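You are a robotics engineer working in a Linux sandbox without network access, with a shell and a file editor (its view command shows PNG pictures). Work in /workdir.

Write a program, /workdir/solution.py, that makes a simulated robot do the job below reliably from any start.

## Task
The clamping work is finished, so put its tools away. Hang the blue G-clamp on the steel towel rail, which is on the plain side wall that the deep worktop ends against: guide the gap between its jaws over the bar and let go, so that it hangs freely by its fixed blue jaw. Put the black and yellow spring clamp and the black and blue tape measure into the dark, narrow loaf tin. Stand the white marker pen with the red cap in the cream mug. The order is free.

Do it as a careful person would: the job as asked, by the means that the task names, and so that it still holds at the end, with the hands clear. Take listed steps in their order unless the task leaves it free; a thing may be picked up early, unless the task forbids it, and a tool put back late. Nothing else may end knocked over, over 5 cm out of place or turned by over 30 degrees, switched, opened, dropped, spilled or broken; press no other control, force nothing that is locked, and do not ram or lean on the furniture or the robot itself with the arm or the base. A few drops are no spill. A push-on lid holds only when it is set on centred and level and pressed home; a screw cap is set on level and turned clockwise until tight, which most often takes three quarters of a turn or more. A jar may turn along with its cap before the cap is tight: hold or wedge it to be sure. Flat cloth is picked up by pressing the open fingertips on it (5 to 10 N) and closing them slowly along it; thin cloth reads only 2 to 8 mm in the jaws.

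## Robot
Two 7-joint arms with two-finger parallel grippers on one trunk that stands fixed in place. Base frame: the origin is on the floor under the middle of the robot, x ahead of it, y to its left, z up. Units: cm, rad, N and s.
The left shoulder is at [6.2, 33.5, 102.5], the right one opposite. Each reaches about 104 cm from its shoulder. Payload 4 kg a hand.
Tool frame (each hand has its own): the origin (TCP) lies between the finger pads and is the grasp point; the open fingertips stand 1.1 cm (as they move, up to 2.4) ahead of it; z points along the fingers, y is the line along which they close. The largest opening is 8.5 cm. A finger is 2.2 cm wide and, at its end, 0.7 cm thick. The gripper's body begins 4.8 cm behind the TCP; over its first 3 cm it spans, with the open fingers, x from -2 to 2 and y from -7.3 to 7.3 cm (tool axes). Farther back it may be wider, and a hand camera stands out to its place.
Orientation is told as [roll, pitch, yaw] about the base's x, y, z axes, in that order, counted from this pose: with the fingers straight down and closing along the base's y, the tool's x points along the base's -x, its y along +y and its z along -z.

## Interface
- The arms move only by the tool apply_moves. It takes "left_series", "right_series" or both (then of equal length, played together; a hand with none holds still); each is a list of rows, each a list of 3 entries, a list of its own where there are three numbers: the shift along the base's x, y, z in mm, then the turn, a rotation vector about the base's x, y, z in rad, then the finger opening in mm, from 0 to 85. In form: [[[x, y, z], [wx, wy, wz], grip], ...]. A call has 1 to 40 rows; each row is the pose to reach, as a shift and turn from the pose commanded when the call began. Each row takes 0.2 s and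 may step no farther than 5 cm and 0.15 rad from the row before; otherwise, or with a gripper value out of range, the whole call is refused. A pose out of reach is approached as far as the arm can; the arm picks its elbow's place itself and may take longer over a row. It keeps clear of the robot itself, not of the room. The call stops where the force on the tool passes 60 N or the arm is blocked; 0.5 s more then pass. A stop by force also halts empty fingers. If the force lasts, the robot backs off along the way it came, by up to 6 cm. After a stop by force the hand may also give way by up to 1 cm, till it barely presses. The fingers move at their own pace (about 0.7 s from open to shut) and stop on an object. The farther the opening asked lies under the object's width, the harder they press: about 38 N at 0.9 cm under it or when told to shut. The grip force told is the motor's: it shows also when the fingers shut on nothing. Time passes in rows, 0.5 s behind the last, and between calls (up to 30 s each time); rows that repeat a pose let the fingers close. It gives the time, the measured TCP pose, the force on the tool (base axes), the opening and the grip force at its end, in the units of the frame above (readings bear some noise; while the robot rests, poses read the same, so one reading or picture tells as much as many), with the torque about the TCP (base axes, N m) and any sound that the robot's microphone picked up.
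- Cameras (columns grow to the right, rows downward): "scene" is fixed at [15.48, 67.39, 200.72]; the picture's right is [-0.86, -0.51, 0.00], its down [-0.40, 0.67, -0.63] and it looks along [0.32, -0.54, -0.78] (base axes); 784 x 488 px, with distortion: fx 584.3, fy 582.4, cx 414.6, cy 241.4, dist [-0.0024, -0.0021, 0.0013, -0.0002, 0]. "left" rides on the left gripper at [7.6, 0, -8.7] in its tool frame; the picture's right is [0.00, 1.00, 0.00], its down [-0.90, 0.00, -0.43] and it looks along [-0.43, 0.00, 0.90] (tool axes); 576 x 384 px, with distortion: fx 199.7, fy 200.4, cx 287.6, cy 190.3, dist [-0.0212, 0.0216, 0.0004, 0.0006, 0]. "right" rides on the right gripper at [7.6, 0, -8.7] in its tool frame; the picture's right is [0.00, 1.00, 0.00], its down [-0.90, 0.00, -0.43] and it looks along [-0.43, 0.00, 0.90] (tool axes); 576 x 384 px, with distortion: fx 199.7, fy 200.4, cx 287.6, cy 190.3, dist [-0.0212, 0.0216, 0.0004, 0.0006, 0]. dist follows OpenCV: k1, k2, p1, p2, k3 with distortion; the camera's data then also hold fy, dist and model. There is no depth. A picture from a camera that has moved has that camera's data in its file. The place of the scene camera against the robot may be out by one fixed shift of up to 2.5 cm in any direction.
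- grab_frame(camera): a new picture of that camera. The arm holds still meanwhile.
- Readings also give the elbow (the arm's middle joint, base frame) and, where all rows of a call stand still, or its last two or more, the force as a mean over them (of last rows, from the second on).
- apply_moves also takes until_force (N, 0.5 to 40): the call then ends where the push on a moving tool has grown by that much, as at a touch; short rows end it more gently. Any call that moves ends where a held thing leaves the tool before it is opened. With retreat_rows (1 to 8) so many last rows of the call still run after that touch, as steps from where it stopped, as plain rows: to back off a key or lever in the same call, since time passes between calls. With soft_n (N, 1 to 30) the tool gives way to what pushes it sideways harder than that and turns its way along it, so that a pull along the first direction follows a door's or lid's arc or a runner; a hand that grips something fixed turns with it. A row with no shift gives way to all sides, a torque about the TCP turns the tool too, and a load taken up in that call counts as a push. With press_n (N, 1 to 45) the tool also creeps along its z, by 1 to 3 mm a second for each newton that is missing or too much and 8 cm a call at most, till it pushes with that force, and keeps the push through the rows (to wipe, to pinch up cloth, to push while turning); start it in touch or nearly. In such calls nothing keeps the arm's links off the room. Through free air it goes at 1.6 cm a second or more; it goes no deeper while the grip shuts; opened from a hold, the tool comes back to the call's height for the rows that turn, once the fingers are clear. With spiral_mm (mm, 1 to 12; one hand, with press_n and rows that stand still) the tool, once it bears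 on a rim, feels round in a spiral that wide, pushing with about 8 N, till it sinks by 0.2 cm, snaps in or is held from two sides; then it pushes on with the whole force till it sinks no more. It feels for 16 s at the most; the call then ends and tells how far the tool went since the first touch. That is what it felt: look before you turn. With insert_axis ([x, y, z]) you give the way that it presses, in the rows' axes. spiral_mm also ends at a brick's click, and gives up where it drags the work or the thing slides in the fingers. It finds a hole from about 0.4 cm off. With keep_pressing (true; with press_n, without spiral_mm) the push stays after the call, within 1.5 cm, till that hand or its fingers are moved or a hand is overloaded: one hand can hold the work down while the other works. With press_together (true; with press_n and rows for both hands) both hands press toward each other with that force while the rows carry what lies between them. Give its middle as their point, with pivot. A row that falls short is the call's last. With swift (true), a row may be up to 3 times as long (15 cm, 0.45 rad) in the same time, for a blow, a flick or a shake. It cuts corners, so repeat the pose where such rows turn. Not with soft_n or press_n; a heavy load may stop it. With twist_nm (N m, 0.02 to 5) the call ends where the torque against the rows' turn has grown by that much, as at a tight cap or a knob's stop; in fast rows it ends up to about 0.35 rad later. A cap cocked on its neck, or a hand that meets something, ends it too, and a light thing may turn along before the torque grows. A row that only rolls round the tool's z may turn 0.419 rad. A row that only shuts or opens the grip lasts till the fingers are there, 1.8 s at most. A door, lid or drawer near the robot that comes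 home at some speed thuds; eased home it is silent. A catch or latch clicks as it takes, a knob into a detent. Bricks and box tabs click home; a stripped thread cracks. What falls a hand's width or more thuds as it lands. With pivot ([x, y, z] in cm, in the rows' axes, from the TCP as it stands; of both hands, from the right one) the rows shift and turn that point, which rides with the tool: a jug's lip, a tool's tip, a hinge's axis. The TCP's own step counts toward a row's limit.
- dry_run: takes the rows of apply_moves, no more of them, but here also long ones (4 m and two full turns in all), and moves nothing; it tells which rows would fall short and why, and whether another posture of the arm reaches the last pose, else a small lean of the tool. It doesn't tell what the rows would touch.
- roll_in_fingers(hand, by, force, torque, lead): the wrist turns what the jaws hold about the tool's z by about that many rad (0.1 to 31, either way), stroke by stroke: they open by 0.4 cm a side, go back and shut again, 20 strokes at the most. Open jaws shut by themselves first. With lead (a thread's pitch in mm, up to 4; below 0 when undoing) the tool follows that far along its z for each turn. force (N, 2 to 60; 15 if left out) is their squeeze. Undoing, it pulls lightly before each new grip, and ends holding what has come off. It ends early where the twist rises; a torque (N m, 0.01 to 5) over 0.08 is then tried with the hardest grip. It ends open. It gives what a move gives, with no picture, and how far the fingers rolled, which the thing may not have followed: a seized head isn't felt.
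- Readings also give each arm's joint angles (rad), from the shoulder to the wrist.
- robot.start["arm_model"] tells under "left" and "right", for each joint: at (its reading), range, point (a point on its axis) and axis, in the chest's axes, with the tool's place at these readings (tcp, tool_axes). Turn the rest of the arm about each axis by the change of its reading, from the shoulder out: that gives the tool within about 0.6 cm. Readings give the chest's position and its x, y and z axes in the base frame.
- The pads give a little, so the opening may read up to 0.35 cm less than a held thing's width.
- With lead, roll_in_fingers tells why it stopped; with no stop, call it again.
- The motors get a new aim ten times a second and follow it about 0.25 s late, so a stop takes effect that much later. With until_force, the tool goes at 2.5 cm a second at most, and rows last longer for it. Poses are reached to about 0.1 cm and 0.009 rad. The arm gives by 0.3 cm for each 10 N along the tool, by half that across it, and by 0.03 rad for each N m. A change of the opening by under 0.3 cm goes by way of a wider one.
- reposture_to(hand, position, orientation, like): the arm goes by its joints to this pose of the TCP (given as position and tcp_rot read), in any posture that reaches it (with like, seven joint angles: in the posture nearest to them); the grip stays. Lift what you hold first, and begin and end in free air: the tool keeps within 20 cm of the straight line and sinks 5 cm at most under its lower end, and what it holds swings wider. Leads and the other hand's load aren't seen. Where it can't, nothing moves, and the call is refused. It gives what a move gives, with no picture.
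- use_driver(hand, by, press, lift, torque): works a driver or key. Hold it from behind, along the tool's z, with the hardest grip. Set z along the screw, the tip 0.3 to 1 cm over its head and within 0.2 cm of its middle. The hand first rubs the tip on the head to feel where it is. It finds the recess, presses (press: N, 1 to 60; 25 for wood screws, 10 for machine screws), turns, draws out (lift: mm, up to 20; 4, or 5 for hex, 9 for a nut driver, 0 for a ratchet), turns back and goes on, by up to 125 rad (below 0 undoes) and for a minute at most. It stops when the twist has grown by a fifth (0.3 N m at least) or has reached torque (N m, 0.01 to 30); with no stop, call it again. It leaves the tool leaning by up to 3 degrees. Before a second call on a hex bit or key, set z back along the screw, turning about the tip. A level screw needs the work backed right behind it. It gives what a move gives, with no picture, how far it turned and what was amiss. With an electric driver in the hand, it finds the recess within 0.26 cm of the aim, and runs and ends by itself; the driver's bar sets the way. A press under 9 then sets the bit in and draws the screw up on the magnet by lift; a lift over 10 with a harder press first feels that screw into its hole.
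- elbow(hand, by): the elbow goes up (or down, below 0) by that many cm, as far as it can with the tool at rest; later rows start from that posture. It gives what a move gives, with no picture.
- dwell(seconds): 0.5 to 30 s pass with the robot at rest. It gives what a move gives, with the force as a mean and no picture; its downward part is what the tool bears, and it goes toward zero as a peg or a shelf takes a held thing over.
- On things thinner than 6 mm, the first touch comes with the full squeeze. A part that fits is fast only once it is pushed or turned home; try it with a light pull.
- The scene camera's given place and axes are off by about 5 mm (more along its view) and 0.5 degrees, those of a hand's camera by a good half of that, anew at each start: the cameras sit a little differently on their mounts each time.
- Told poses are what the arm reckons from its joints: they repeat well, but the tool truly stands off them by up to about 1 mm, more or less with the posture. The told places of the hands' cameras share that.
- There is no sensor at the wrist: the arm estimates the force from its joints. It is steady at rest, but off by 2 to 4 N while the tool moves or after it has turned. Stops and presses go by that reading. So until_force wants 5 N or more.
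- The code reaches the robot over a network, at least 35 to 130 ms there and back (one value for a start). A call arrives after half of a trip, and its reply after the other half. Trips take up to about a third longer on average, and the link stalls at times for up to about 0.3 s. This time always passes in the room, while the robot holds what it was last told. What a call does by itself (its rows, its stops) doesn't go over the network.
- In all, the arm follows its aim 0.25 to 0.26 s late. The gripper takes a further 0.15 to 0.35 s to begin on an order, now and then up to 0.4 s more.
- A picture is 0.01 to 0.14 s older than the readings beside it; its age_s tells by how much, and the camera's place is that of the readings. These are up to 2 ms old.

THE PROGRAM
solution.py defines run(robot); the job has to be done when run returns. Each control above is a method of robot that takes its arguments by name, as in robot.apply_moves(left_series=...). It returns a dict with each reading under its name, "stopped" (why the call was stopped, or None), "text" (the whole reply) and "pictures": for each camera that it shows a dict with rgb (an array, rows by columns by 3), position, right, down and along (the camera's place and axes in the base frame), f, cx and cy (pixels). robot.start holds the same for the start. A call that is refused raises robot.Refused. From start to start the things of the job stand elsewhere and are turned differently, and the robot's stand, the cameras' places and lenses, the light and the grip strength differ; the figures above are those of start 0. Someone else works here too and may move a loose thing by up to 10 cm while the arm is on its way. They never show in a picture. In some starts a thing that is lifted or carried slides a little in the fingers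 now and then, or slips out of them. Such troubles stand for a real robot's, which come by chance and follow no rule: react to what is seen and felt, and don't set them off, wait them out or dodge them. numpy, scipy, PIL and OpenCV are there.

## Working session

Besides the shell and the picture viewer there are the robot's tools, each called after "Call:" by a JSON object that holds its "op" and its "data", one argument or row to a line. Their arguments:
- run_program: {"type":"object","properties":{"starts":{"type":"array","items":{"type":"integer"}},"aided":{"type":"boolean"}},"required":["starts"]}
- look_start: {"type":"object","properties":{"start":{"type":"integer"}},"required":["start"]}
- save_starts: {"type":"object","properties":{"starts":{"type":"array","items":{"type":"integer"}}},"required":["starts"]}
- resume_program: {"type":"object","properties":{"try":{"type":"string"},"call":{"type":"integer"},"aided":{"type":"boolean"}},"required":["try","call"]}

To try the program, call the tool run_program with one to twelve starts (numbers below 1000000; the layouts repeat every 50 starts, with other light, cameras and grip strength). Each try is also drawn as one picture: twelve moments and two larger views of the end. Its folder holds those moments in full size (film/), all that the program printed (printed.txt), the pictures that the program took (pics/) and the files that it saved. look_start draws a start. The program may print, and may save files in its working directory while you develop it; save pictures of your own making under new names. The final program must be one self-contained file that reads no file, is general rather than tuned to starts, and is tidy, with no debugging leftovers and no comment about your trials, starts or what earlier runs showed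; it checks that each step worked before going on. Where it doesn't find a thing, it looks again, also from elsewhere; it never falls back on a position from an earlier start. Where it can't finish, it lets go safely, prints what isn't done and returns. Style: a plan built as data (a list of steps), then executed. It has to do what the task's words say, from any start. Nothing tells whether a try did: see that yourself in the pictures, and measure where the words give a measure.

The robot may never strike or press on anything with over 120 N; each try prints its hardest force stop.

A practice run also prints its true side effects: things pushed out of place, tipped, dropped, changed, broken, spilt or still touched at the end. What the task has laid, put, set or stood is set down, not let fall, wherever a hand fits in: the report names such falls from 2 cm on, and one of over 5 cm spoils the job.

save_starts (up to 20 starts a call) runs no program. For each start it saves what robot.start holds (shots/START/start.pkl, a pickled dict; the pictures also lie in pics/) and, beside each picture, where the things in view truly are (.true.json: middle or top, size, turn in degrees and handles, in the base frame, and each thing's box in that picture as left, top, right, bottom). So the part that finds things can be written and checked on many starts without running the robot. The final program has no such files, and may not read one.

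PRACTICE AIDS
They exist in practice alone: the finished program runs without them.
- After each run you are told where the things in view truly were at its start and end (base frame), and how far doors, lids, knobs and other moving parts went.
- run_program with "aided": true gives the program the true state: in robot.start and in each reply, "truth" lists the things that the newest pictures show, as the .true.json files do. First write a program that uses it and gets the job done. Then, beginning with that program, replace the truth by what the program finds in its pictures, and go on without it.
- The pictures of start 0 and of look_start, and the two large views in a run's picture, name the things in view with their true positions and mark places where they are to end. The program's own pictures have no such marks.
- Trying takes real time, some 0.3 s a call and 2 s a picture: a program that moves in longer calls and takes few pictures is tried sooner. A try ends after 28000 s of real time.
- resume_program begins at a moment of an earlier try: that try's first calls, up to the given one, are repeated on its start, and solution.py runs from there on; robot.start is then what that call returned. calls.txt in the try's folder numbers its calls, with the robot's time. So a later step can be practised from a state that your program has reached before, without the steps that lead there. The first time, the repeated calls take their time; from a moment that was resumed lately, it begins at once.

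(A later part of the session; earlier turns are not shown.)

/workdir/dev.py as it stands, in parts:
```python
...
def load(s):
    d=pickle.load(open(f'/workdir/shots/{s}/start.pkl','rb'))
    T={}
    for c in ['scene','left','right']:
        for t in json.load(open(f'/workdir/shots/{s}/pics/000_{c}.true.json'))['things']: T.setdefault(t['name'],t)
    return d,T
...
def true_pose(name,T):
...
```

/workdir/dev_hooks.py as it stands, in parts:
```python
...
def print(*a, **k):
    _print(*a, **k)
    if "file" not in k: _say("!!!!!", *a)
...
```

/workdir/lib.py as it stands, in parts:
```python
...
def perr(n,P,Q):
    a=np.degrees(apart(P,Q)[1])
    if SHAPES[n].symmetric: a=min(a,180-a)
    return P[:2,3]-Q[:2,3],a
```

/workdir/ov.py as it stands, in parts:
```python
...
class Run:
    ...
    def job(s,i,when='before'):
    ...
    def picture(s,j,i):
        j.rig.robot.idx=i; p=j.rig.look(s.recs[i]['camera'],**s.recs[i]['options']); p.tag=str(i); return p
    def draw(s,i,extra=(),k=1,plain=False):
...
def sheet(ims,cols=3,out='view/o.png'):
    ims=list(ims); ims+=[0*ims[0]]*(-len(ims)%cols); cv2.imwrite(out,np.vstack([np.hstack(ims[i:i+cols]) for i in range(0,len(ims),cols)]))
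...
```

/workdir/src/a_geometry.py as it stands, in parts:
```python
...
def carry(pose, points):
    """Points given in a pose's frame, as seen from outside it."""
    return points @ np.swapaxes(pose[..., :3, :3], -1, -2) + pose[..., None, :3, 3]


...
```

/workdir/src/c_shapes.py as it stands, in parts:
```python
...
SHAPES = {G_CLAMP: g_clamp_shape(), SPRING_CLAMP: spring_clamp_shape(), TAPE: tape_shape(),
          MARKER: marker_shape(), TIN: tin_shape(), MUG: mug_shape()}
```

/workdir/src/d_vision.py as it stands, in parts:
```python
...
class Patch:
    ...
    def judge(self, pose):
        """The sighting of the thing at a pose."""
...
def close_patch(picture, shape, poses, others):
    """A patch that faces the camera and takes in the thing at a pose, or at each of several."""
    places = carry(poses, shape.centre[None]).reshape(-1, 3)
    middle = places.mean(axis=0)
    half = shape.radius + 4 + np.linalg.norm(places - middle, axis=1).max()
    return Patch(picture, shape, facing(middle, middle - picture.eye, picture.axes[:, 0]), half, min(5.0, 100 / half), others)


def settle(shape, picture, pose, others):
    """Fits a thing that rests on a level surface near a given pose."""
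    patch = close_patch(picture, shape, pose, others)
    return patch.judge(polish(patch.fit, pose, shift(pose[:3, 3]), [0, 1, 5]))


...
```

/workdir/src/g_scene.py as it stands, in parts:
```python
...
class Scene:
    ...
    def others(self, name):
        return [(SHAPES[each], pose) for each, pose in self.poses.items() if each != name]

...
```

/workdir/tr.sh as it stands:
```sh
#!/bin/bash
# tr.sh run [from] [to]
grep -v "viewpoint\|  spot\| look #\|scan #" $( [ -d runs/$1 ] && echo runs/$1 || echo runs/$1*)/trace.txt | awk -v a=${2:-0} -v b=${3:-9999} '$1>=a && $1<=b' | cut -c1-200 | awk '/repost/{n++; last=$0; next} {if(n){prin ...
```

View /workdir/view/o.png

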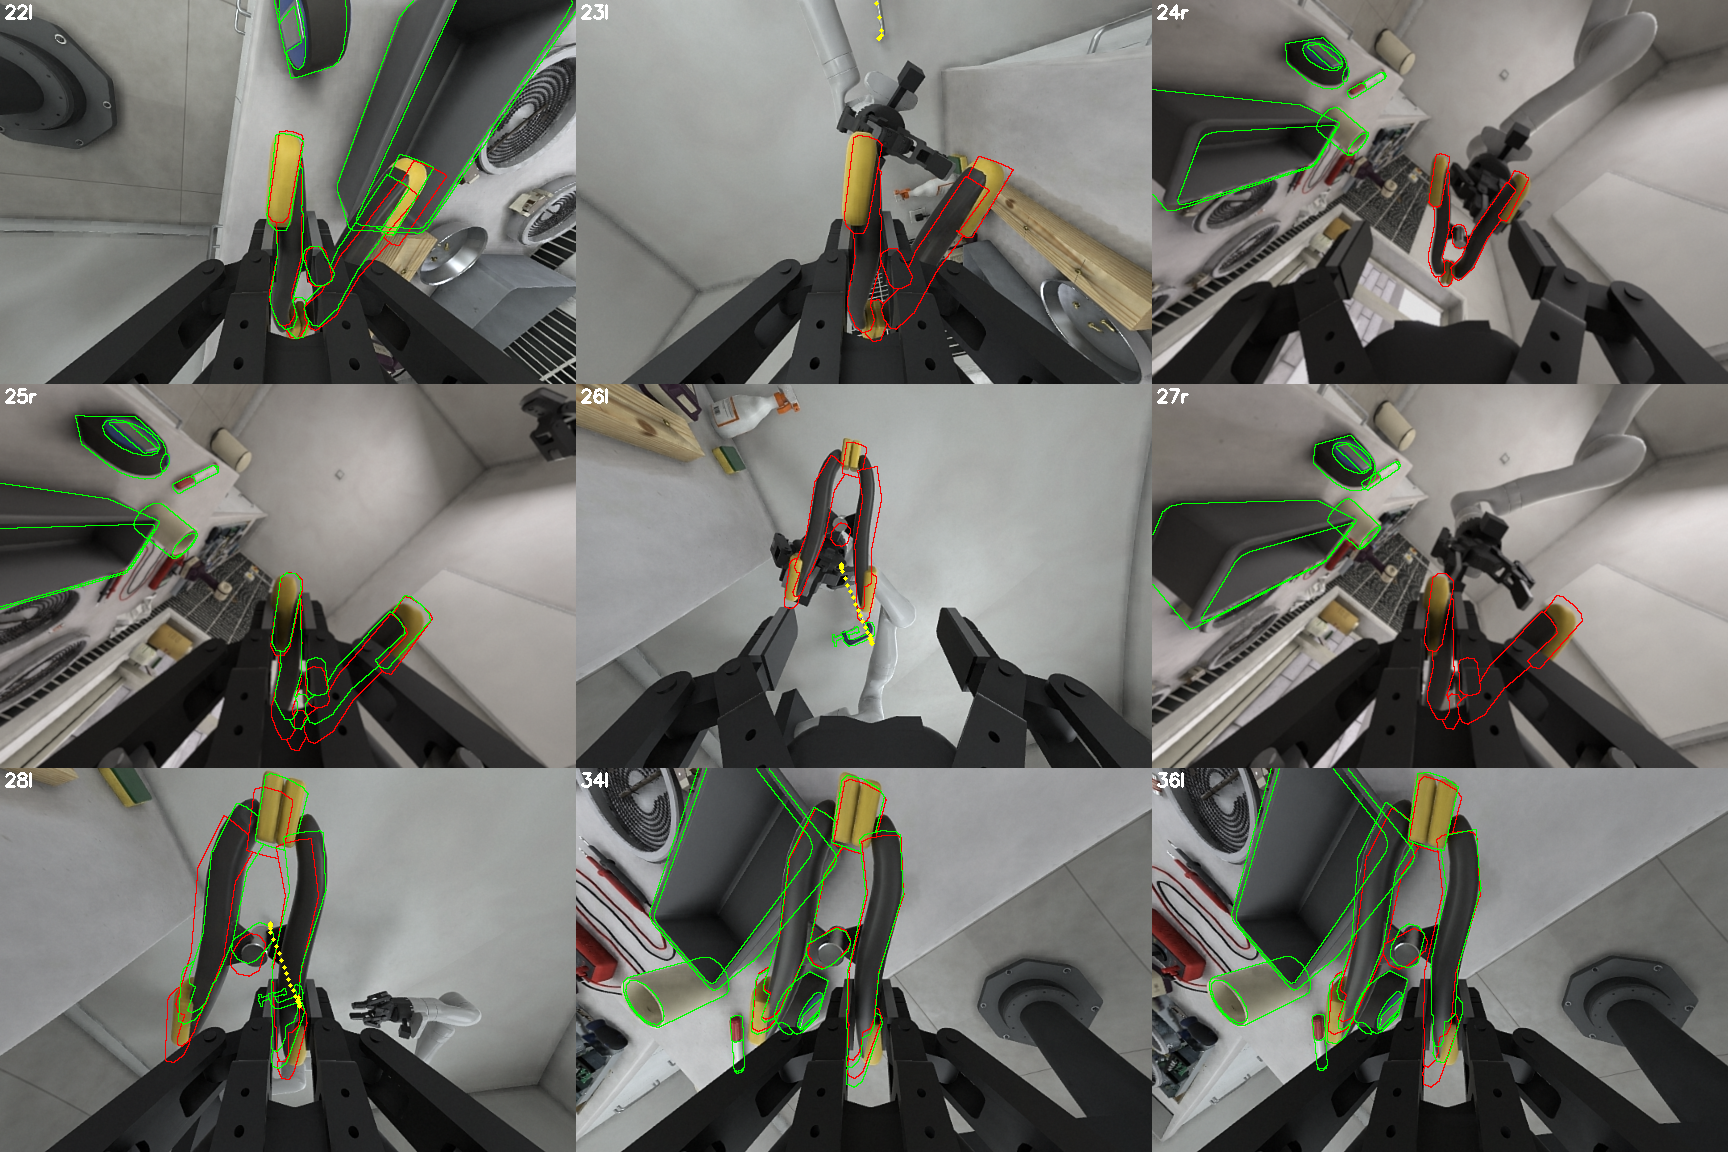

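```bash
cd /workdir && for s in 0 5 16 7 14 1; do echo "--- $s"; grep -B5 -A0 "!!!!!.*no longer" runs/018_start$s/trace.txt | cut -c1-170; done
```

```text
--- 0
 105.0  76    spot #8r G-clamp (81.3 -6.9 91.0 y-167) m0.90 v1.00 o0.55 d0.27
 109.8  76    apply_ r (79.3 -8.3 96.3 y12) w8.50/0 F [ 2. -0.  1.]  
 109.8  76 look #9r [ 83.  -8. 107.]
 109.8  77    spot #9r G-clamp (85.1 -1.2 91.0 y-166) m0.91 v0.91 o0.49 d6.99
 109.8  77    confirm #9r G-clamp False
 109.8  77 !!!!! hang the G-clamp on the towel rail: the G-clamp is no longer where it was
--- 5
 197.0  40    apply_ l (66.0 22.4 104.9 y-175) w3.46/0 F [-3. -1. -0.]  
 200.7  40    apply_ l (64.0 21.9 97.4 y-174) w3.46/0 F [-0.  0. -0.]  
 200.7  41 look #21l [ 54.  20. 102.]
 200.7  41    spot #21l spring clamp (68.0 20.8 91.2 y-120) m0.67 v0.96 o0.49 d10.74
 200.7  41    confirm #21l spring clamp False
 200.7  41 !!!!! put the spring clamp into the loaf tin: the spring clamp is no longer where it was
--- 16
 248.1 106    apply_ l (75.6 25.5 96.0 y73) w1.60/34 F [1. 0. 4.]  
 248.1 106 look #21l [ 74.  35. 103.]
 248.1 106 look #22r [ 41.  17. 121.]
 248.1 106    spot #21l loaf tin (72.3 31.0 90.0 y99) m0.80 v0.63 o0.23 d7.74
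 248.1 106    confirm #21l #22r loaf tin False
 248.1 106 !!!!! put the spring clamp into the loaf tin: the loaf tin is no longer where it was
--- 7
 326.1 149 look #26l [ 37.  68. 116.]
 326.1 149 look #27r [ 27.  33. 122.]
 326.1 150    fit_load #26l #27r d1.33 at[-6.2  3.8  0.7] z[ 0.86 -0.3  -0.41] y[ 0.3   0.95 -0.05]
 326.1 150    spot #27r loaf tin (41.7 55.7 90.0 y135) m0.79 v0.91 o0.43 d4.39
 326.1 150    confirm #26l #27r loaf tin False
 326.1 150 !!!!! put the spring clamp into the loaf tin: the loaf tin is no longer where it was
--- 14
 187.1  56    apply_ l (54.2 1.8 105.0 y-23) w3.52/0 F [-1. -3. -3.]  
 190.8  56    apply_ l (52.3 3.0 97.4 y-25) w3.52/0 F [-0. -0.  1.]  
 190.8  56 look #21l [ 56.   2. 108.]
 190.8  56    spot #21l spring clamp (58.8 -6.4 91.2 y-59) m0.89 v1.00 o0.74 d9.34
 190.8  56    confirm #21l spring clamp False
 190.8  56 !!!!! put the spring clamp into the loaf tin: the spring clamp is no longer where it was
--- 1
 376.6  84 look #40l [ 48.  51. 126.]
 376.6  84 look #41r [34. 12. 99.]
 376.6  85    fit_load #40l #41r d1.21 at[4.4 0.  0.3] z[-0.49  0.14 -0.86] y[-0.07 -0.99 -0.12]
 376.6  85    spot #41r mug (47.4 58.3 90.0 y134) m0.50 v1.00 o0.49 d2.20
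 376.6  85    confirm #40l #41r mug False
 376.6  85 !!!!! stand the marker pen in the mug: the mug is no longer where it was
```

```bash
cd /workdir && python - <<'E'
from ov import *
a=Run('018_start16'); b=Run('018_start7'); c=Run('018_start1')
sheet([a.draw(21),a.draw(22),a.draw(20),b.draw(26),b.draw(27),b.draw(25),c.draw(40),c.draw(41),c.draw(42)])
E
grep -n "spot.*loaf tin\|scan" runs/018_start7/trace.txt | cut -c1-200 | head -30;  grep -n "spot.*mug" runs/018_start1/trace.txt | cut -c1-200
```

```text
3:   0.0  15    scan #0s G-(59.9 27.6 91.0 y-121) mu(6.2 80.6 90.0 y-38) lo(40.5 56.5 90.0 y135) ma(17.7 65.5 90.9 y74) sp(38.1 43.6 91.2 y153)
13:  36.3  17    scan #1s G-(59.9 27.6 91.0 y-121) mu(6.2 80.6 90.0 y-38) lo(40.5 56.5 90.0 y135) ma(17.7 65.5 90.9 y74) sp(38.1 43.6 91.2 y153) ta(29.2 52.6 93.3 y-156)
41:  89.9  64    spot #5l loaf tin (41.7 55.5 90.0 y134) m0.83 v0.96 o0.48 d1.67
42:  89.9  64    scan #5l G-(59.9 27.6 91.0 y-121) mu(6.2 80.6 90.0 y-38) lo(40.5 56.5 90.0 y135) ma(17.7 65.5 90.9 y74) sp(38.1 43.6 91.2 y153) ta(29.2 52.6 93.3 y-156)
46:  89.9  65    spot #5l loaf tin (41.7 55.5 90.0 y134) m0.82 v0.97 o0.48 d1.66
54:  95.6  66    scan #6l G-(59.9 27.6 91.0 y-121) mu(6.2 80.6 90.0 y-38) lo(41.7 55.5 90.0 y134) ma(19.3 64.7 90.9 y74) sp(38.1 43.6 91.2 y153) ta(27.1 51.9 93.3 y-25)
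58:  95.6  67    spot #6l loaf tin (42.4 54.1 90.0 y141) m0.73 v0.03 o0.02 d2.94
66: 103.9  68    scan #7l G-(60.7 27.0 91.0 y-121) mu(6.2 80.6 90.0 y-38) lo(41.7 55.5 90.0 y134) ma(19.3 64.7 90.9 y74) sp(38.1 43.6 91.2 y153) ta(27.1 51.9 93.3 y-25)
76: 111.1  70    scan #8l G-(60.7 27.0 91.0 y-121) mu(8.2 79.6 90.0 y-40) lo(41.7 55.5 90.0 y134) ma(19.5 64.6 90.9 y74) sp(38.1 43.6 91.2 y153) ta(27.3 51.8 93.3 y-24)
80: 111.1  71    spot #8l loaf tin (41.6 55.8 90.0 y134) m0.75 v0.99 o0.45 d0.36
87: 114.6  72    scan #9l G-(60.7 27.0 91.0 y-121) mu(8.2 79.6 90.0 y-40) lo(41.6 55.8 90.0 y134) ma(19.1 65.0 90.9 y75) sp(38.1 43.6 91.2 y153) ta(26.8 52.2 93.3 y-22)
91: 114.6  73    spot #9l loaf tin (41.5 55.8 90.0 y134) m0.77 v0.98 o0.46 d0.07
98: 118.2  74    scan #10l G-(60.7 27.0 91.0 y-121) mu(8.2 79.6 90.0 y-40) lo(41.5 55.8 90.0 y134) ma(19.2 65.0 90.9 y75) sp(38.1 43.6 91.2 y153) ta(26.8 52.2 93.3 y-22)
102: 118.2  75    spot #10l loaf tin (41.6 55.8 90.0 y134) m0.75 v0.95 o0.43 d0.08
186: 251.8 105    spot #20l loaf tin (42.0 53.6 90.0 y126) m0.58 v0.88 o0.25 d3.97
192: 266.6 119    spot #21l loaf tin (41.8 53.5 90.0 y125) m0.59 v0.92 o0.29 d0.47
197: 266.6 131    spot #22l loaf tin (41.9 53.3 90.0 y126) m0.60 v0.92 o0.29 d0.48
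203: 293.8 144    spot #23l loaf tin (41.7 53.4 90.0 y125) m0.57 v0.95 o0.25 d0.40
227: 326.1 150    spot #27r loaf tin (41.7 55.7 90.0 y135) m0.79 v0.91 o0.43 d4.39
235: 334.0 152    spot #28r loaf tin (41.4 56.0 90.0 y133) m0.80 v0.79 o0.38 d4.34
236: 334.0 152    scan #28r mu(8.2 79.6 90.0 y-40) lo(41.7 53.4 90.0 y125) ma(19.2 65.0 90.9 y75) ta(26.8 52.0 93.3 y-28) G-(54.9 -41.5 103.0 y152)
238: 334.0 153    spot #28r loaf tin (41.4 56.0 90.0 y133) m0.80 v0.79 o0.38 d4.34
244: 338.2 155    spot #29r loaf tin (41.8 56.0 90.0 y136) m0.76 v0.73 o0.36 d4.94
245: 338.2 155    scan #29r mu(8.2 79.6 90.0 y-40) lo(41.7 53.4 90.0 y125) ma(18.9 65.0 90.9 y75) ta(26.7 52.1 93.3 y-25) G-(54.9 -41.5 103.0 y152)
247: 338.2 155    spot #29r loaf tin (41.8 56.0 90.0 y136) m0.76 v0.73 o0.36 d4.94
253: 342.8 158    spot #30r loaf tin (41.7 56.0 90.0 y135) m0.77 v0.75 o0.36 d4.80
254: 342.8 158    scan #30r mu(8.2 79.6 90.0 y-40) lo(41.7 53.4 90.0 y125) ma(18.8 65.1 90.9 y75) ta(26.7 52.1 93.3 y-26) G-(54.9 -41.5 103.0 y152)
256: 342.8 158    spot #30r loaf tin (41.7 56.0 90.0 y135) m0.77 v0.75 o0.36 d4.80
262: 347.9 161    spot #31r loaf tin (41.7 56.1 90.0 y136) m0.79 v0.73 o0.34 d5.18
263: 347.9 161    scan #31r mu(8.2 79.6 90.0 y-40) lo(41.7 53.4 90.0 y125) ma(18.8 65.1 90.9 y75) ta(26.6 52.2 93.3 y-25) G-(54.9 -41.5 103.0 y152)
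39:  39.2  18    spot #5l mug (46.4 56.7 90.0 y125) m0.93 v0.39 o0.23 d2.92
61:  52.5  21    spot #7l mug (46.6 56.6 90.0 y134) m0.95 v1.00 o0.54 d2.05
63:  52.5  21    spot #7l mug (46.6 56.6 90.0 y134) m0.95 v1.00 o0.54 d2.05
204: 251.6  57    spot #27l mug (46.6 56.8 90.0 y136) m0.93 v0.92 o0.46 d0.38
216: 268.8  67    spot #28l mug (46.6 56.6 90.0 y134) m0.92 v0.90 o0.43 d0.37
263: 324.7  76    spot #36l mug (46.7 56.7 90.0 y137) m0.92 v0.99 o0.48 d0.30
276: 341.0  78    spot #37l mug (46.8 56.5 90.0 y136) m0.86 v0.91 o0.49 d0.23
302: 376.6  85    spot #41r mug (47.4 58.3 90.0 y134) m0.50 v1.00 o0.49 d2.20
311: 386.3  87    spot #42r mug (46.0 56.5 90.0 y134) m0.83 v1.00 o0.45 d0.98
313: 386.3  87    spot #42r mug (46.0 56.5 90.0 y134) m0.83 v1.00 o0.45 d0.98
330: 408.8  91    spot #45r mug (45.8 56.0 90.0 y131) m0.70 v1.00 o0.44 d0.76
338: 413.6  93    spot #47r mug (45.9 55.9 90.0 y132) m0.69 v1.00 o0.44 d0.73
347: 426.3  94    spot #49r mug (45.7 55.6 90.0 y130) m0.79 v0.82 o0.43 d1.15
357: 438.5  95    spot #50l mug (46.7 56.7 90.0 y135) m0.92 v0.75 o0.40 d0.72
```

View /workdir/view/o.png

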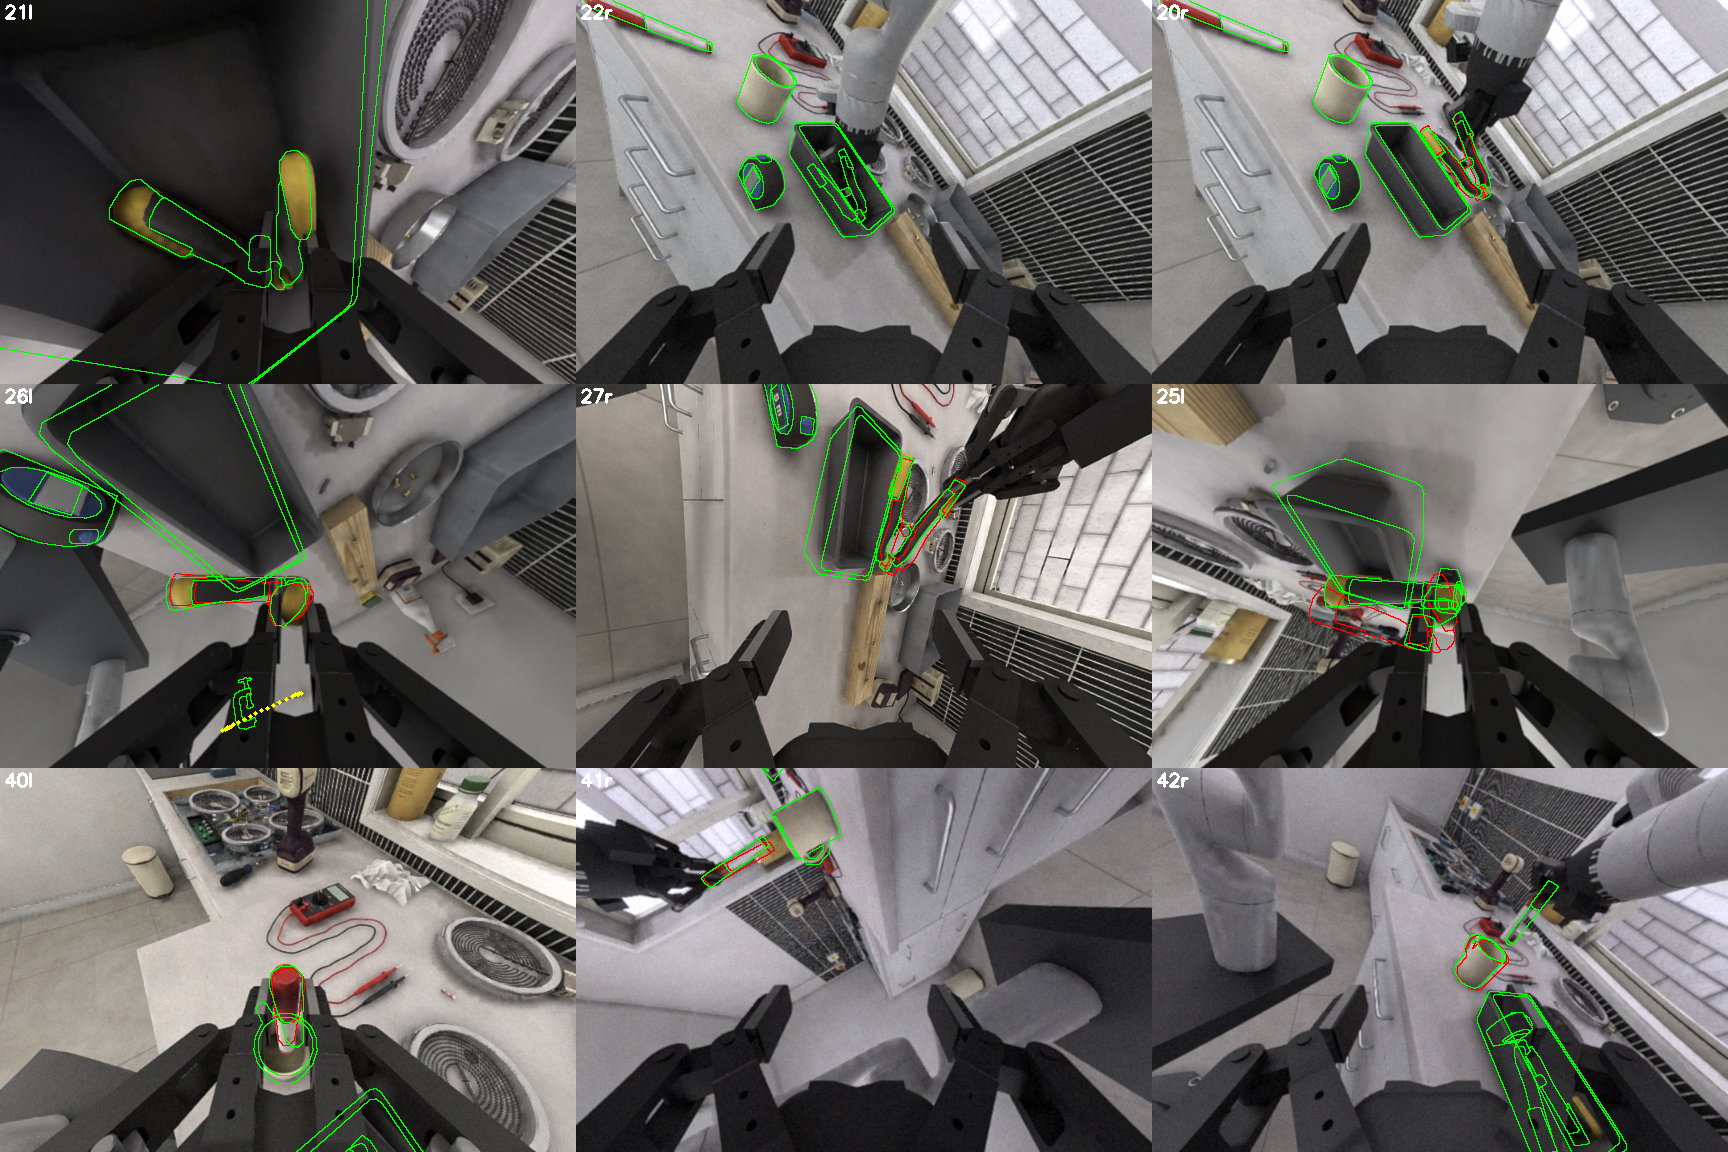

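```bash
cd /workdir && cat > ds1.py <<'E'
from ov import *
import warnings; warnings.simplefilter("ignore")
rows=[]
for run in sys.argv[2:]:
    r=Run(run); T={}
    for i,rec in enumerate(r.recs):
        for t in rec['truth'] or []: T[t['name']]=t
        if rec['camera']=='scene' or not rec['before']['poses']: continue
        j=r.job(i); p=None; now={t['name'] for t in rec['truth'] or []}
        for n in list(j.scene.poses):
            if n in j.scene.homes or TN[n] not in T: continue
            P=true_pose(n,T)
            if np.linalg.norm(P[:3,3]-j.scene.poses[n][:3,3])>4 or T[TN[n]].get('tilt',0)>20: continue
            if p is None: p=r.picture(j,i)
            c=carry(P,SHAPES[n].centre[None])[0]; v=p.eye-c; d=np.linalg.norm(v)
            if d>70: continue
            e=close_patch(p,SHAPES[n],P,j.eyes.others(n)).judge(P)
            if e.visible<0.5: continue
            s=settle(SHAPES[n],p,P,j.eyes.others(n)); xy,a=perr(n,s.pose,P); off=(s.pose-P)[:3,3]
            rows.append((run,i,n,d,np.degrees(np.arcsin(v[2]/d)),e.visible,e.match,e.rank,s.match,s.outline,s.rank,np.linalg.norm(xy),np.linalg.norm(np.cross(off,v/d)),a))
pickle.dump(rows,open(sys.argv[1],'wb'))
E
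export OMP_NUM_THREADS=1 OPENBLAS_NUM_THREADS=1; time (python ds1.py /tmp/d1.pkl 018_start{0,5,16,23} & python ds1.py /tmp/d2.pkl 018_start{7,13,14,1}; wait)
python - <<'E'
import pickle,numpy as np
R=pickle.load(open('/tmp/d1.pkl','rb'))+pickle.load(open('/tmp/d2.pkl','rb'))
for n in sorted({r[2] for r in R}):
    A=np.array([r[3:] for r in R if r[2]==n]); print(n,len(A))
    for d0,d1 in ((0,22),(22,40),(40,70)):
        for e0,e1 in ((-9,25),(25,40),(40,55),(55,91)):
            B=A[(A[:,0]>=d0)&(A[:,0]<d1)&(A[:,1]>=e0)&(A[:,1]<e1)]
            if len(B): print('  d%d-%d el%d-%d n%3d  err med %.2f p90 %.2f max %.2f | across max %.2f | ang p90 %.0f | match p10 %.2f | gain med %.2f max %.2f'%(d0,d1,e0,e1,len(B),np.median(B[:,8]),np.percentile(B[:,8],90),B[:,8].max(),B[:,9].max(),np.percentile(B[:,10],90),np.percentile(B[:,5],10),np.median(B[:,7]-B[:,4]),(B[:,7]-B[:,4]).max()))
E
```

```text
G-clamp 33
  d0-22 el55-91 n  9  err med 0.31 p90 0.46 max 0.47 | across max 0.45 | ang p90 1 | match p10 0.88 | gain med 0.12 max 0.22
  d22-40 el55-91 n 19  err med 0.33 p90 0.47 max 0.50 | across max 0.49 | ang p90 1 | match p10 0.88 | gain med 0.15 max 0.32
  d40-70 el25-40 n  1  err med 1.52 p90 1.52 max 1.52 | across max 0.70 | ang p90 0 | match p10 0.94 | gain med 0.55 max 0.55
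  d40-70 el40-55 n  4  err med 0.45 p90 0.78 max 0.87 | across max 0.63 | ang p90 1 | match p10 0.90 | gain med 0.11 max 0.24
loaf tin 210
  d0-22 el40-55 n  3  err med 1.21 p90 1.61 max 1.71 | across max 1.56 | ang p90 7 | match p10 0.63 | gain med 0.02 max 0.08
  d0-22 el55-91 n  2  err med 0.68 p90 0.79 max 0.82 | across max 0.80 | ang p90 1 | match p10 0.75 | gain med 0.01 max 0.01
  d22-40 el-9-25 n  4  err med 0.77 p90 1.39 max 1.56 | across max 0.95 | ang p90 9 | match p10 0.35 | gain med 0.03 max 0.11
  d22-40 el25-40 n 24  err med 0.48 p90 1.04 max 3.83 | across max 3.07 | ang p90 5 | match p10 0.44 | gain med 0.02 max 0.08
  d22-40 el40-55 n 60  err med 0.37 p90 0.91 max 1.56 | across max 1.09 | ang p90 1 | match p10 0.55 | gain med 0.01 max 0.08
  d22-40 el55-91 n 63  err med 0.29 p90 0.47 max 0.71 | across max 0.65 | ang p90 1 | match p10 0.74 | gain med 0.02 max 0.05
  d40-70 el-9-25 n 12  err med 1.31 p90 2.00 max 2.52 | across max 1.18 | ang p90 7 | match p10 0.64 | gain med 0.06 max 0.13
  d40-70 el25-40 n 24  err med 0.46 p90 1.13 max 1.62 | across max 0.89 | ang p90 2 | match p10 0.64 | gain med 0.01 max 0.09
  d40-70 el40-55 n 16  err med 0.48 p90 0.73 max 0.85 | across max 0.64 | ang p90 1 | match p10 0.73 | gain med 0.02 max 0.06
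  d40-70 el55-91 n  2  err med 0.19 p90 0.23 max 0.24 | across max 0.22 | ang p90 0 | match p10 0.77 | gain med 0.01 max 0.01
marker pen 124
  d0-22 el25-40 n  1  err med 0.15 p90 0.15 max 0.15 | across max 0.13 | ang p90 1 | match p10 0.51 | gain med 0.07 max 0.07
  d0-22 el40-55 n  4  err med 0.27 p90 0.31 max 0.33 | across max 0.30 | ang p90 2 | match p10 0.62 | gain med 0.28 max 0.31
  d0-22 el55-91 n  2  err med 0.37 p90 0.53 max 0.57 | across max 0.57 | ang p90 0 | match p10 0.87 | gain med 0.36 max 0.68
  d22-40 el25-40 n  2  err med 0.37 p90 0.39 max 0.39 | across max 0.28 | ang p90 8 | match p10 0.79 | gain med 0.34 max 0.44
  d22-40 el40-55 n 17  err med 0.22 p90 0.57 max 0.64 | across max 0.61 | ang p90 2 | match p10 0.67 | gain med 0.13 max 0.62
  d22-40 el55-91 n 26  err med 0.33 p90 0.63 max 0.69 | across max 0.68 | ang p90 2 | match p10 0.69 | gain med 0.39 max 0.80
  d40-70 el-9-25 n  8  err med 0.58 p90 1.00 max 1.35 | across max 0.72 | ang p90 12 | match p10 0.38 | gain med 0.22 max 0.29
  d40-70 el25-40 n 31  err med 0.58 p90 0.85 max 1.09 | across max 0.84 | ang p90 4 | match p10 0.48 | gain med 0.30 max 0.80
  d40-70 el40-55 n 21  err med 0.33 p90 0.62 max 0.69 | across max 0.56 | ang p90 1 | match p10 0.74 | gain med 0.23 max 0.55
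  d40-70 el55-91 n 12  err med 0.27 p90 0.54 max 0.55 | across max 0.50 | ang p90 2 | match p10 0.43 | gain med 0.12 max 0.43
mug 119
  d0-22 el-9-25 n  2  err med 0.26 p90 0.42 max 0.46 | across max 0.41 | ang p90 7 | match p10 0.72 | gain med 0.05 max 0.10
  d0-22 el40-55 n  5  err med 0.23 p90 0.39 max 0.40 | across max 0.37 | ang p90 2 | match p10 0.88 | gain med 0.05 max 0.06
  d0-22 el55-91 n  2  err med 0.32 p90 0.34 max 0.35 | across max 0.33 | ang p90 1 | match p10 0.92 | gain med 0.04 max 0.05
  d22-40 el-9-25 n  2  err med 0.40 p90 0.41 max 0.41 | across max 0.39 | ang p90 3 | match p10 0.78 | gain med 0.06 max 0.06
  d22-40 el25-40 n  2  err med 0.54 p90 0.58 max 0.59 | across max 0.39 | ang p90 2 | match p10 0.92 | gain med 0.06 max 0.07
  d22-40 el40-55 n 16  err med 0.28 p90 0.64 max 0.85 | across max 0.70 | ang p90 6 | match p10 0.90 | gain med 0.03 max 0.10
  d22-40 el55-91 n 20  err med 0.25 p90 0.50 max 0.57 | across max 0.53 | ang p90 2 | match p10 0.88 | gain med 0.02 max 0.13
  d40-70 el-9-25 n 29  err med 0.83 p90 1.54 max 2.31 | across max 0.70 | ang p90 10 | match p10 0.64 | gain med 0.06 max 0.17
  d40-70 el25-40 n 32  err med 0.53 p90 1.10 max 1.50 | across max 0.87 | ang p90 9 | match p10 0.82 | gain med 0.05 max 0.18
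  d40-70 el40-55 n  9  err med 0.41 p90 0.71 max 0.82 | across max 0.72 | ang p90 3 | match p10 0.86 | gain med 0.05 max 0.09
spring clamp 77
  d0-22 el25-40 n  2  err med 0.22 p90 0.24 max 0.24 | across max 0.18 | ang p90 2 | match p10 0.86 | gain med 0.07 max 0.09
  d0-22 el40-55 n  1  err med 0.35 p90 0.35 max 0.35 | across max 0.34 | ang p90 1 | match p10 0.87 | gain med 0.16 max 0.16
  d0-22 el55-91 n  7  err med 0.21 p90 0.36 max 0.37 | across max 0.37 | ang p90 1 | match p10 0.76 | gain med 0.12 max 0.28
  d22-40 el-9-25 n  2  err med 0.20 p90 0.30 max 0.33 | across max 0.12 | ang p90 2 | match p10 0.78 | gain med 0.05 max 0.11
  d22-40 el25-40 n  7  err med 0.22 p90 0.39 max 0.52 | across max 0.33 | ang p90 3 | match p10 0.72 | gain med 0.07 max 0.28
  d22-40 el40-55 n 15  err med 0.16 p90 0.68 max 0.86 | across max 0.74 | ang p90 2 | match p10 0.70 | gain med 0.08 max 0.27
  d22-40 el55-91 n 29  err med 0.24 p90 0.58 max 0.69 | across max 0.63 | ang p90 1 | match p10 0.72 | gain med 0.06 max 0.59
  d40-70 el-9-25 n  1  err med 0.88 p90 0.88 max 0.88 | across max 0.30 | ang p90 1 | match p10 0.81 | gain med 0.23 max 0.23
  d40-70 el25-40 n  1  err med 0.62 p90 0.62 max 0.62 | across max 0.38 | ang p90 0 | match p10 0.79 | gain med 0.14 max 0.14
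  d40-70 el40-55 n  9  err med 0.35 p90 0.48 max 0.67 | across max 0.49 | ang p90 1 | match p10 0.74 | gain med 0.08 max 0.35
  d40-70 el55-91 n  3  err med 0.29 p90 0.31 max 0.31 | across max 0.28 | ang p90 1 | match p10 0.85 | gain med 0.07 max 0.17
tape measure 117
  d0-22 el40-55 n  1  err med 0.23 p90 0.23 max 0.23 | across max 0.18 | ang p90 3 | match p10 0.56 | gain med 0.45 max 0.45
  d0-22 el55-91 n 10  err med 0.26 p90 0.40 max 0.45 | across max 0.40 | ang p90 2 | match p10 0.45 | gain med 0.29 max 0.80
  d22-40 el-9-25 n  8  err med 0.38 p90 0.84 max 0.85 | across max 0.42 | ang p90 4 | match p10 0.76 | gain med 0.39 max 0.48
  d22-40 el25-40 n  4  err med 0.37 p90 0.46 max 0.46 | across max 0.30 | ang p90 5 | match p10 0.42 | gain med 0.47 max 0.55
  d22-40 el40-55 n 24  err med 0.30 p90 0.63 max 0.74 | across max 0.62 | ang p90 2 | match p10 0.80 | gain med 0.24 max 0.72
  d22-40 el55-91 n 45  err med 0.24 p90 0.47 max 0.54 | across max 0.48 | ang p90 4 | match p10 0.51 | gain med 0.26 max 0.87
  d40-70 el25-40 n 13  err med 0.37 p90 0.55 max 0.58 | across max 0.54 | ang p90 3 | match p10 0.79 | gain med 0.11 max 0.97
  d40-70 el40-55 n  4  err med 0.47 p90 0.70 max 0.76 | across max 0.56 | ang p90 4 | match p10 0.66 | gain med 0.35 max 0.43
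  d40-70 el55-91 n  8  err med 0.27 p90 0.80 max 0.87 | across max 0.79 | ang p90 1 | match p10 0.67 | gain med 0.16 max 0.66
real	1m40.906s
user	3m4.990s
sys	0m2.321s
```

```bash
cd /workdir && ./tr.sh 018_start7 240 620 | grep -v "^ *[0-9.]* [0-9]* repost\|REFUSED" | head -120
```

```text
 251.8 118 PICK spring clamp left c5.1 lean36 w1.5 at[-5.5 3.6 0.4] z[ 0.57 -0.13 -0.81] y[0.22 0.97 0. ]
 266.6 118 mv l (42.9 36.5 104.8 y-37) w8.50/0 F [ 0. 1. -1.] 
 266.6 130 PICK spring clamp left c5.1 lean36 w1.5 at[-5.5 3.6 0.4] z[ 0.57 -0.13 -0.81] y[0.22 0.97 0. ]
 266.6 144 PICK spring clamp left c5.6 lean37 w1.5 at[-5.7 3.6 0.6] z[ 0.57 -0.13 -0.81] y[0.22 0.97 0. ]
 293.8 144 mv l (42.7 36.3 105.1 y-32) w8.50/0 F [ 1. -1. -2.] 
 296.6 145 mv l (42.7 36.3 105.1 y-32) w3.52/0 F [ 0. -1. -1.] 
 300.6 145 mv l (44.4 33.7 96.9 y-33) w3.52/0 F [ 1. 0. -0.] 
 300.6 145 confirm #24l spring clamp True
 304.4 145 mv l (42.8 36.2 93.1 y-33) w3.52/0 F [1. 0. 1.] 
 306.0 145 mv l (42.8 36.3 93.2 y-33) w1.44/25 F [0. 0. 3.] 
 307.8 145 mv l (42.7 36.3 96.0 y-33) w1.44/24 F [-0. 1. -1.] 
 309.8 145 mv l (42.8 36.3 105.1 y-32) w1.40/24 F [ 1. 0. -0.] 
 309.8 146 fit_load #25l d6.68 at[-6. 3.8 0.6] z[ 0.81 -0.36 -0.46] y[ 0.35 0.93 -0.1 ]
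 309.8 147 PLACE loaf tin left c2.9 lean35 w1.4 (44.1 52.2 94.0 y-39)
 326.1 150 fit_load #26l #27r d1.33 at[-6.2 3.8 0.7] z[ 0.86 -0.3 -0.41] y[ 0.3 0.95 -0.05]
 326.1 150 confirm #26l #27r loaf tin False
 326.1 150 !!!!! put the spring clamp into the loaf tin: the loaf tin is no longer where it was
 369.7 174 !!!!! put the spring clamp into the loaf tin: the loaf tin was not found
 369.7 174 ===== False
 369.7 174 ===== set down what is held
 379.7 175 fit_load #36l d0.56 at[-6.4 3.8 0.4] z[ 0.87 -0.33 -0.36] y[ 0.33 0.94 -0.07]
 379.7 177 PLACE worktop left c3.4 lean53 w1.4 (35.1 43.0 92.4 y119)
 397.0 179 fit_load #37l #38r d10.16 at[-6.9 3.9 -0.6] z[ 0.88 -0.3 0.37] y[ 0.32 0.95 -0.01]
 397.0 179 PLACE worktop None 
 397.0 179 !!!!! set down what is held: the left hand has no way to the worktop any more
 397.0 180 fit_load #39l d0.00 at[-6.9 3.9 -0.6] z[ 0.88 -0.3 0.37] y[ 0.32 0.95 -0.01]
 397.0 180 PLACE worktop None 
 397.0 186 HANDOVER at[-2. 2.7 -0.1] z[ 0.57 -0.13 -0.81] y[-0.22 -0.97 0. ]
 428.8 188 fit_load #40l #41r d14.29 at[-6.9 3.9 0.4] z[ 0.76 -0.2 -0.61] y[0.25 0.97 0. ]
 428.8 188 !!!!! set down what is held: the spring clamp has shifted in the fingers
 439.2 189 fit_load #42l d1.01 at[-7.1 4. 0.5] z[ 0.73 -0.25 -0.63] y[ 0.31 0.95 -0.02]
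 439.2 190 PLACE worktop left c3.3 lean45 w1.2 (35.1 43.0 91.9 y119)
 451.1 191 !!!!! set down what is held: the spring clamp left the fingers
 451.1 191 ===== True
 451.1 191 ===== put the tape measure into the loaf tin
 453.1 191 mv l (68.4 23.2 125.7 y-44) w8.50/0 F [-2. 0. 2.] 
 456.7 199 PICK tape measure left c1.9 lean12 w3.5 at[ 0.2 0. -0.1] z[ 0.21 0. -0.98] y[ 0. -1. 0.]
 470.2 201 mv l (26.9 51.9 106.8 y-24) w5.52/0 F [0. 1. 1.] 
 473.7 201 mv l (25.8 52.4 99.6 y-25) w5.52/0 F [-1. -1. 1.] 
 473.7 201 confirm #45l tape measure True
 477.5 201 mv l (26.8 52.0 94.7 y-26) w5.52/0 F [0. 0. 1.] 
 479.6 201 mv l (26.8 52.0 94.7 y-26) w3.19/24 F [ 0. 0. -0.] 
 481.4 201 mv l (26.7 52.0 97.7 y-26) w3.19/24 F [-0. 1. -3.] 
 483.5 201 mv l (26.8 52.0 106.8 y-25) w3.19/24 F [ 0. 1. -3.] 
 483.5 202 fit_load #46l d0.43 at[ 0.2 0. -0. ] z[ 0.22 -0.11 -0.97] y[ 0. -0.99 0.11]
 483.5 204 PLACE loaf tin left c1.1 lean14 w3.2 (46.4 52.2 93.6 y45)
 501.2 208 fit_load #47l #48r d0.77 at[0.2 0. 0.4] z[ 0.15 -0.08 -0.99] y[ 0.02 -1. 0.08]
 501.2 208 confirm #47l #48r loaf tin True
 501.2 210 PLACE loaf tin left c0.6 lean9 w3.2 (45.6 51.3 93.6 y45)
 505.0 210 mv l (45.4 51.4 107.5 y47) w3.19/24 F [ 0. 0. -3.] 
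 508.4 210 mv l (45.5 51.4 100.5 y47) w3.19/24 F [ 1. 1. -2.] 
 510.0 210 mv l (45.4 51.4 98.0 y47) w3.19/24 F [ 1. 0. -3.] 
 514.5 210 mv l (45.4 51.4 95.9 y47) w3.19/24 F [ 0. 1. -2.] 
 514.5 211 confirm #49l #50r loaf tin True
 516.6 211 mv l (45.4 51.4 95.9 y47) w5.24/0 F [-1. 1. 0.] 
 519.8 211 mv l (44.7 51.1 112.4 y47) w5.24/0 F [-0. 0. -1.] 
 521.2 211 mv l (44.7 51.1 112.4 y47) w8.50/0 F [-0. 0. -1.] 
 523.9 212 at_home #51l tape measure True (45.8 50.7 93.7 y47) (47.4 50.2 93.7 y98) m0.52 v0.62 o0.08
 523.9 212 ===== True
 523.9 212 ===== stand the marker pen in the mug
 523.9 213 PICK marker pen left c1.7 lean12 w1.8 at[4.7 0. 0.3] z[-0.21 -0. -0.98] y[ 0. -1. -0.]
 539.6 214 mv l (20.9 69.4 104.8 y74) w3.84/0 F [-1. 1. -0.] 
 543.1 214 mv l (21.2 70.6 97.5 y74) w3.84/0 F [ 0. -1. 1.] 
 543.1 214 confirm #53l marker pen True
 546.7 214 mv l (20.9 69.5 92.7 y75) w3.84/0 F [-1. -0. -0.] 
 548.3 214 mv l (21.0 69.5 92.7 y75) w2.04/24 F [-0. -1. -2.] 
 550.1 214 mv l (21.0 69.5 95.7 y75) w2.04/25 F [-0. 1. -1.] 
 552.7 214 mv l (21.0 69.5 104.6 y74) w2.04/24 F [-0. -0. -0.] 
 552.7 215 fit_load #54l d0.00 at[4.7 0. 0.3] z[-0.21 -0. -0.98] y[ 0. -1. -0.]
 552.7 216 PLACE mug left c1.0 lean68 w2.0 (7.8 79.8 97.5 y150)
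 563.6 231 fit_load #55l #56r d0.00 at[4.7 0. 0.3] z[-0.21 -0. -0.98] y[ 0. -1. -0.]
 563.6 231 confirm #55l #56r mug None
 563.6 232 confirm #57s mug True
 563.6 232 PLACE mug left c0.4 lean68 w2.0 (7.8 79.8 97.5 y150)
 581.5 232 mv l (8.6 79.4 112.3 y150) w2.04/24 F [-0. -0. -0.] 
 584.3 232 mv l (8.6 79.4 106.6 y148) w2.04/25 F [ 1. -0. 0.] 
 591.1 232 mv l (8.6 79.3 102.6 y150) w1.99/25 F [-2. 0. 1.] 
 591.1 232 confirm #58l #59r mug None
 591.1 232 confirm #60s mug None
 593.1 232 mv l (8.6 79.4 102.6 y150) w4.00/0 F [-2. 0. 0.] 
 596.5 232 mv l (12.6 77.0 116.6 y150) w4.00/0 F [-1. -1. -1.] 
 598.2 232 mv l (12.6 77.0 116.5 y150) w8.47/0 F [-1. 0. -0.] 
 600.2 233 at_home #61l marker pen True (6.4 81.3 97.5 y153) (6.4 81.3 97.5 y153) m0.49 v0.93 o0.57
 600.2 233 ===== True
 600.2 233 ===== take the hands clear
 613.6 233 ===== True
 613.6 233 ===== put the spring clamp into the loaf tin
 619.6 239 PICK spring clamp left c4.1 lean13 w1.5 at[-2.1 -2.7 0.1] z[ 0.2 0.05 -0.98] y[ 0.22 -0.97 0. ]
```

```bash
cd /workdir && grep -B14 -A3 "left the fingers" runs/018_start23/trace.txt | grep -v "viewpoint\| look #" | cut -c1-220; echo; grep -B8 -A3 "left the fingers" runs/018_start16/trace.txt | grep -v "viewpoint\| look #" | cut -c1-220; echo;  grep -B12 "met something" runs/018_start23/trace.txt runs/018_start0/trace.txt -h| grep -v "viewpoint\| look #" | cut -c1-220
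```

```text
  68.7  30    repost l (30.9 32.8 130.6 y-91) w8.50/0 F [-3. -2. -3.]  
  72.2  30    repost r (65.2 -32.9 111.2 y76) w8.50/0 F [-0.  2.  2.]  
  75.5  30    repost r (63.5 -31.2 103.5 y32) w8.50/0 F [-2.  3.  3.]  
  75.5  31    spot #9r G-clamp (63.3 -30.4 91.0 y-147) m0.89 v1.00 o0.56 d0.20
  75.5  31    spot #9r spring clamp (58.3 -4.3 91.2 y88) m0.83 v0.69 o0.40 d0.47
  75.5  31    spot #9r G-clamp (63.4 -30.4 91.0 y-148) m0.89 v1.00 o0.56 d0.21
  80.0  31    apply_ r (63.5 -31.5 96.5 y31) w8.50/0 F [ 2. -1. -1.]  
  80.0  32    spot #10r G-clamp (63.4 -30.5 91.0 y-148) m0.89 v1.00 o0.56 d0.07
  80.0  32    confirm #10r G-clamp True
  83.7  32    apply_ r (63.5 -31.4 91.5 y31) w8.50/0 F [-1.  1.  1.]  
  85.6  32    apply_ r (63.5 -31.4 91.6 y31) w7.60/26 F [-0.  1.  0.]  
  87.5  32    apply_ r (63.5 -31.5 94.6 y31) w6.92/2 F [-0.  2.  0.]  
  89.9  32 !!!!! hang the G-clamp on the towel rail: the G-clamp left the fingers
  92.0  32    apply_ r (63.6 -31.5 103.5 y31) w0.00/22 F [-0. -1. -1.]  
  92.0  33    scan #11s mu(64.8 52.8 90.0 y3) sp(57.9 -4.4 91.2 y87) ta(55.9 17.5 93.3 y-43) lo(68.3 10.3 90.0 y82) ma(55.7 27.6 90.9 y-3) G-(63.4 -30.3 91.0 y-154)

 357.1 141    apply_ l (58.8 29.6 106.7 y85) w5.52/0 F [ 1. -0.  1.]  
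 360.5 141    apply_ l (58.7 28.6 99.5 y84) w5.52/0 F [-0.  1.  1.]  
 360.5 141    spot #36l tape measure (58.9 29.8 93.3 y84) m0.92 v0.99 o0.92 d0.07
 360.5 141    confirm #36l tape measure True
 364.1 141    apply_ l (58.8 29.7 94.8 y84) w5.52/0 F [-1. -1.  2.]  
 365.7 141    apply_ l (58.9 29.7 94.8 y84) w3.20/34 F [ 0. -1.  2.]  
 367.4 141    apply_ l (58.7 29.7 97.6 y84) w3.20/33 F [ 0. -1. -4.]  
 369.4 141 !!!!! put the tape measure into the loaf tin: the tape measure left the fingers
 371.3 141    apply_ l (58.9 29.6 106.8 y84) w8.50/0 F [ 1. -1. -2.]  

 329.0  84    confirm #30l #31r loaf tin True
 329.0  85 PLACE loaf tin left c3.0 lean21 w1.6 (67.3 7.2 94.1 y80)
 333.9  85    repost l (69.6 9.4 107.5 y-86) w1.63/26 F [ 2.  2. -3.]  
 335.2  85    repost l (69.2 5.0 108.2 y-87) w1.63/27 F [ 0.  1. -1.]  
 335.2  87    fit_load #32l #33r d0.14 at[-2.3 -2.7 -0.1] z[ 0.02 -0.16 -0.99] y[-0.21  0.97 -0.16]
 335.2  87    spot #33r loaf tin (69.0 10.0 90.0 y88) m0.75 v1.00 o0.46 d2.26
 335.2  87    confirm #32l #33r loaf tin True
 335.2  88 PLACE loaf tin left c2.8 lean21 w1.6 (67.3 7.2 94.1 y80)
 341.0  88    apply_ l (69.1 5.0 101.3 y-87) w1.60/27 F [ 1. -1. -2.]  
 344.1  88    apply_ l (69.1 5.0 100.1 y-87) w1.63/26 F [ 1.  1. -1.]  
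 344.1  88 !!!!! put the spring clamp into the loaf tin: the left hand met something 1.3 cm before its aim
--
 364.5 122    repost l (76.0 11.2 126.8 y4) w1.58/38 F [-1. -0. -2.]  
 367.6 122    repost l (76.0 3.9 116.7 y-21) w1.58/38 F [-1. -1. -1.]  
 369.9 122    repost l (77.5 4.2 117.3 y-49) w1.58/37 F [-1.  0. -2.]  
 371.4 122    repost l (71.9 10.2 104.1 y-43) w1.58/38 F [-1. -2. -2.]  
 371.4 123    fit_load #34l #35r d0.73 at[-2.4 -2.6 -0.9] z[-0.05  0.32 -0.95] y[ 0.27 -0.91 -0.32]
 371.4 124 PLACE worktop left c0.3 lean18 w1.6 (75.7 9.9 91.1 y-59)
 374.1 124    apply_ l (71.9 10.4 103.5 y-44) w1.58/37 F [-1. -2. -2.]  
 377.5 124    apply_ l (72.0 10.4 96.6 y-44) w1.58/37 F [-1. -1. -0.]  
 379.3 124    apply_ l (71.9 10.3 94.1 y-44) w1.58/38 F [ 1.  1. -1.]  
 383.2 124    apply_ l (72.0 10.4 93.1 y-44) w1.58/38 F [ 0. -0.  1.]  
 383.2 124 !!!!! set down what is held: the left hand met something 2.2 cm before its aim
--
 680.2 175 PLACE loaf tin left c3.9 lean45 w1.6 (89.6 22.7 95.0 y74)
 683.9 175    repost l (90.7 21.6 112.2 y-92) w1.55/37 F [-0. -2. -4.]  
 685.4 175    repost l (90.5 21.2 110.4 y-98) w1.55/37 F [-0. -2. -3.]  
 685.4 176    fit_load #69l #70r d0.00 at[-2.4 -2.8 -0. ] z[-0.02 -0.06 -1.  ] y[-0.23  0.97 -0.05]
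 685.4 177    spot #70r loaf tin (88.5 19.8 90.0 y89) m0.76 v0.83 o0.38 d0.70
 685.4 177    confirm #69l #70r loaf tin True
 685.4 177 PLACE loaf tin left c3.6 lean45 w1.6 (89.6 22.7 95.0 y74)
 690.8 177    apply_ l (90.4 21.2 103.4 y-95) w1.55/37 F [-0. -1. -0.]  
 692.5 177    apply_ l (90.4 21.1 101.0 y-94) w1.55/37 F [-0. -0. -1.]  
 696.3 177    apply_ l (90.4 21.2 100.2 y-95) w1.55/37 F [-1. -1. -4.]  
 696.3 177 !!!!! put the spring clamp into the loaf tin: the left hand met something 2.5 cm before its aim
```

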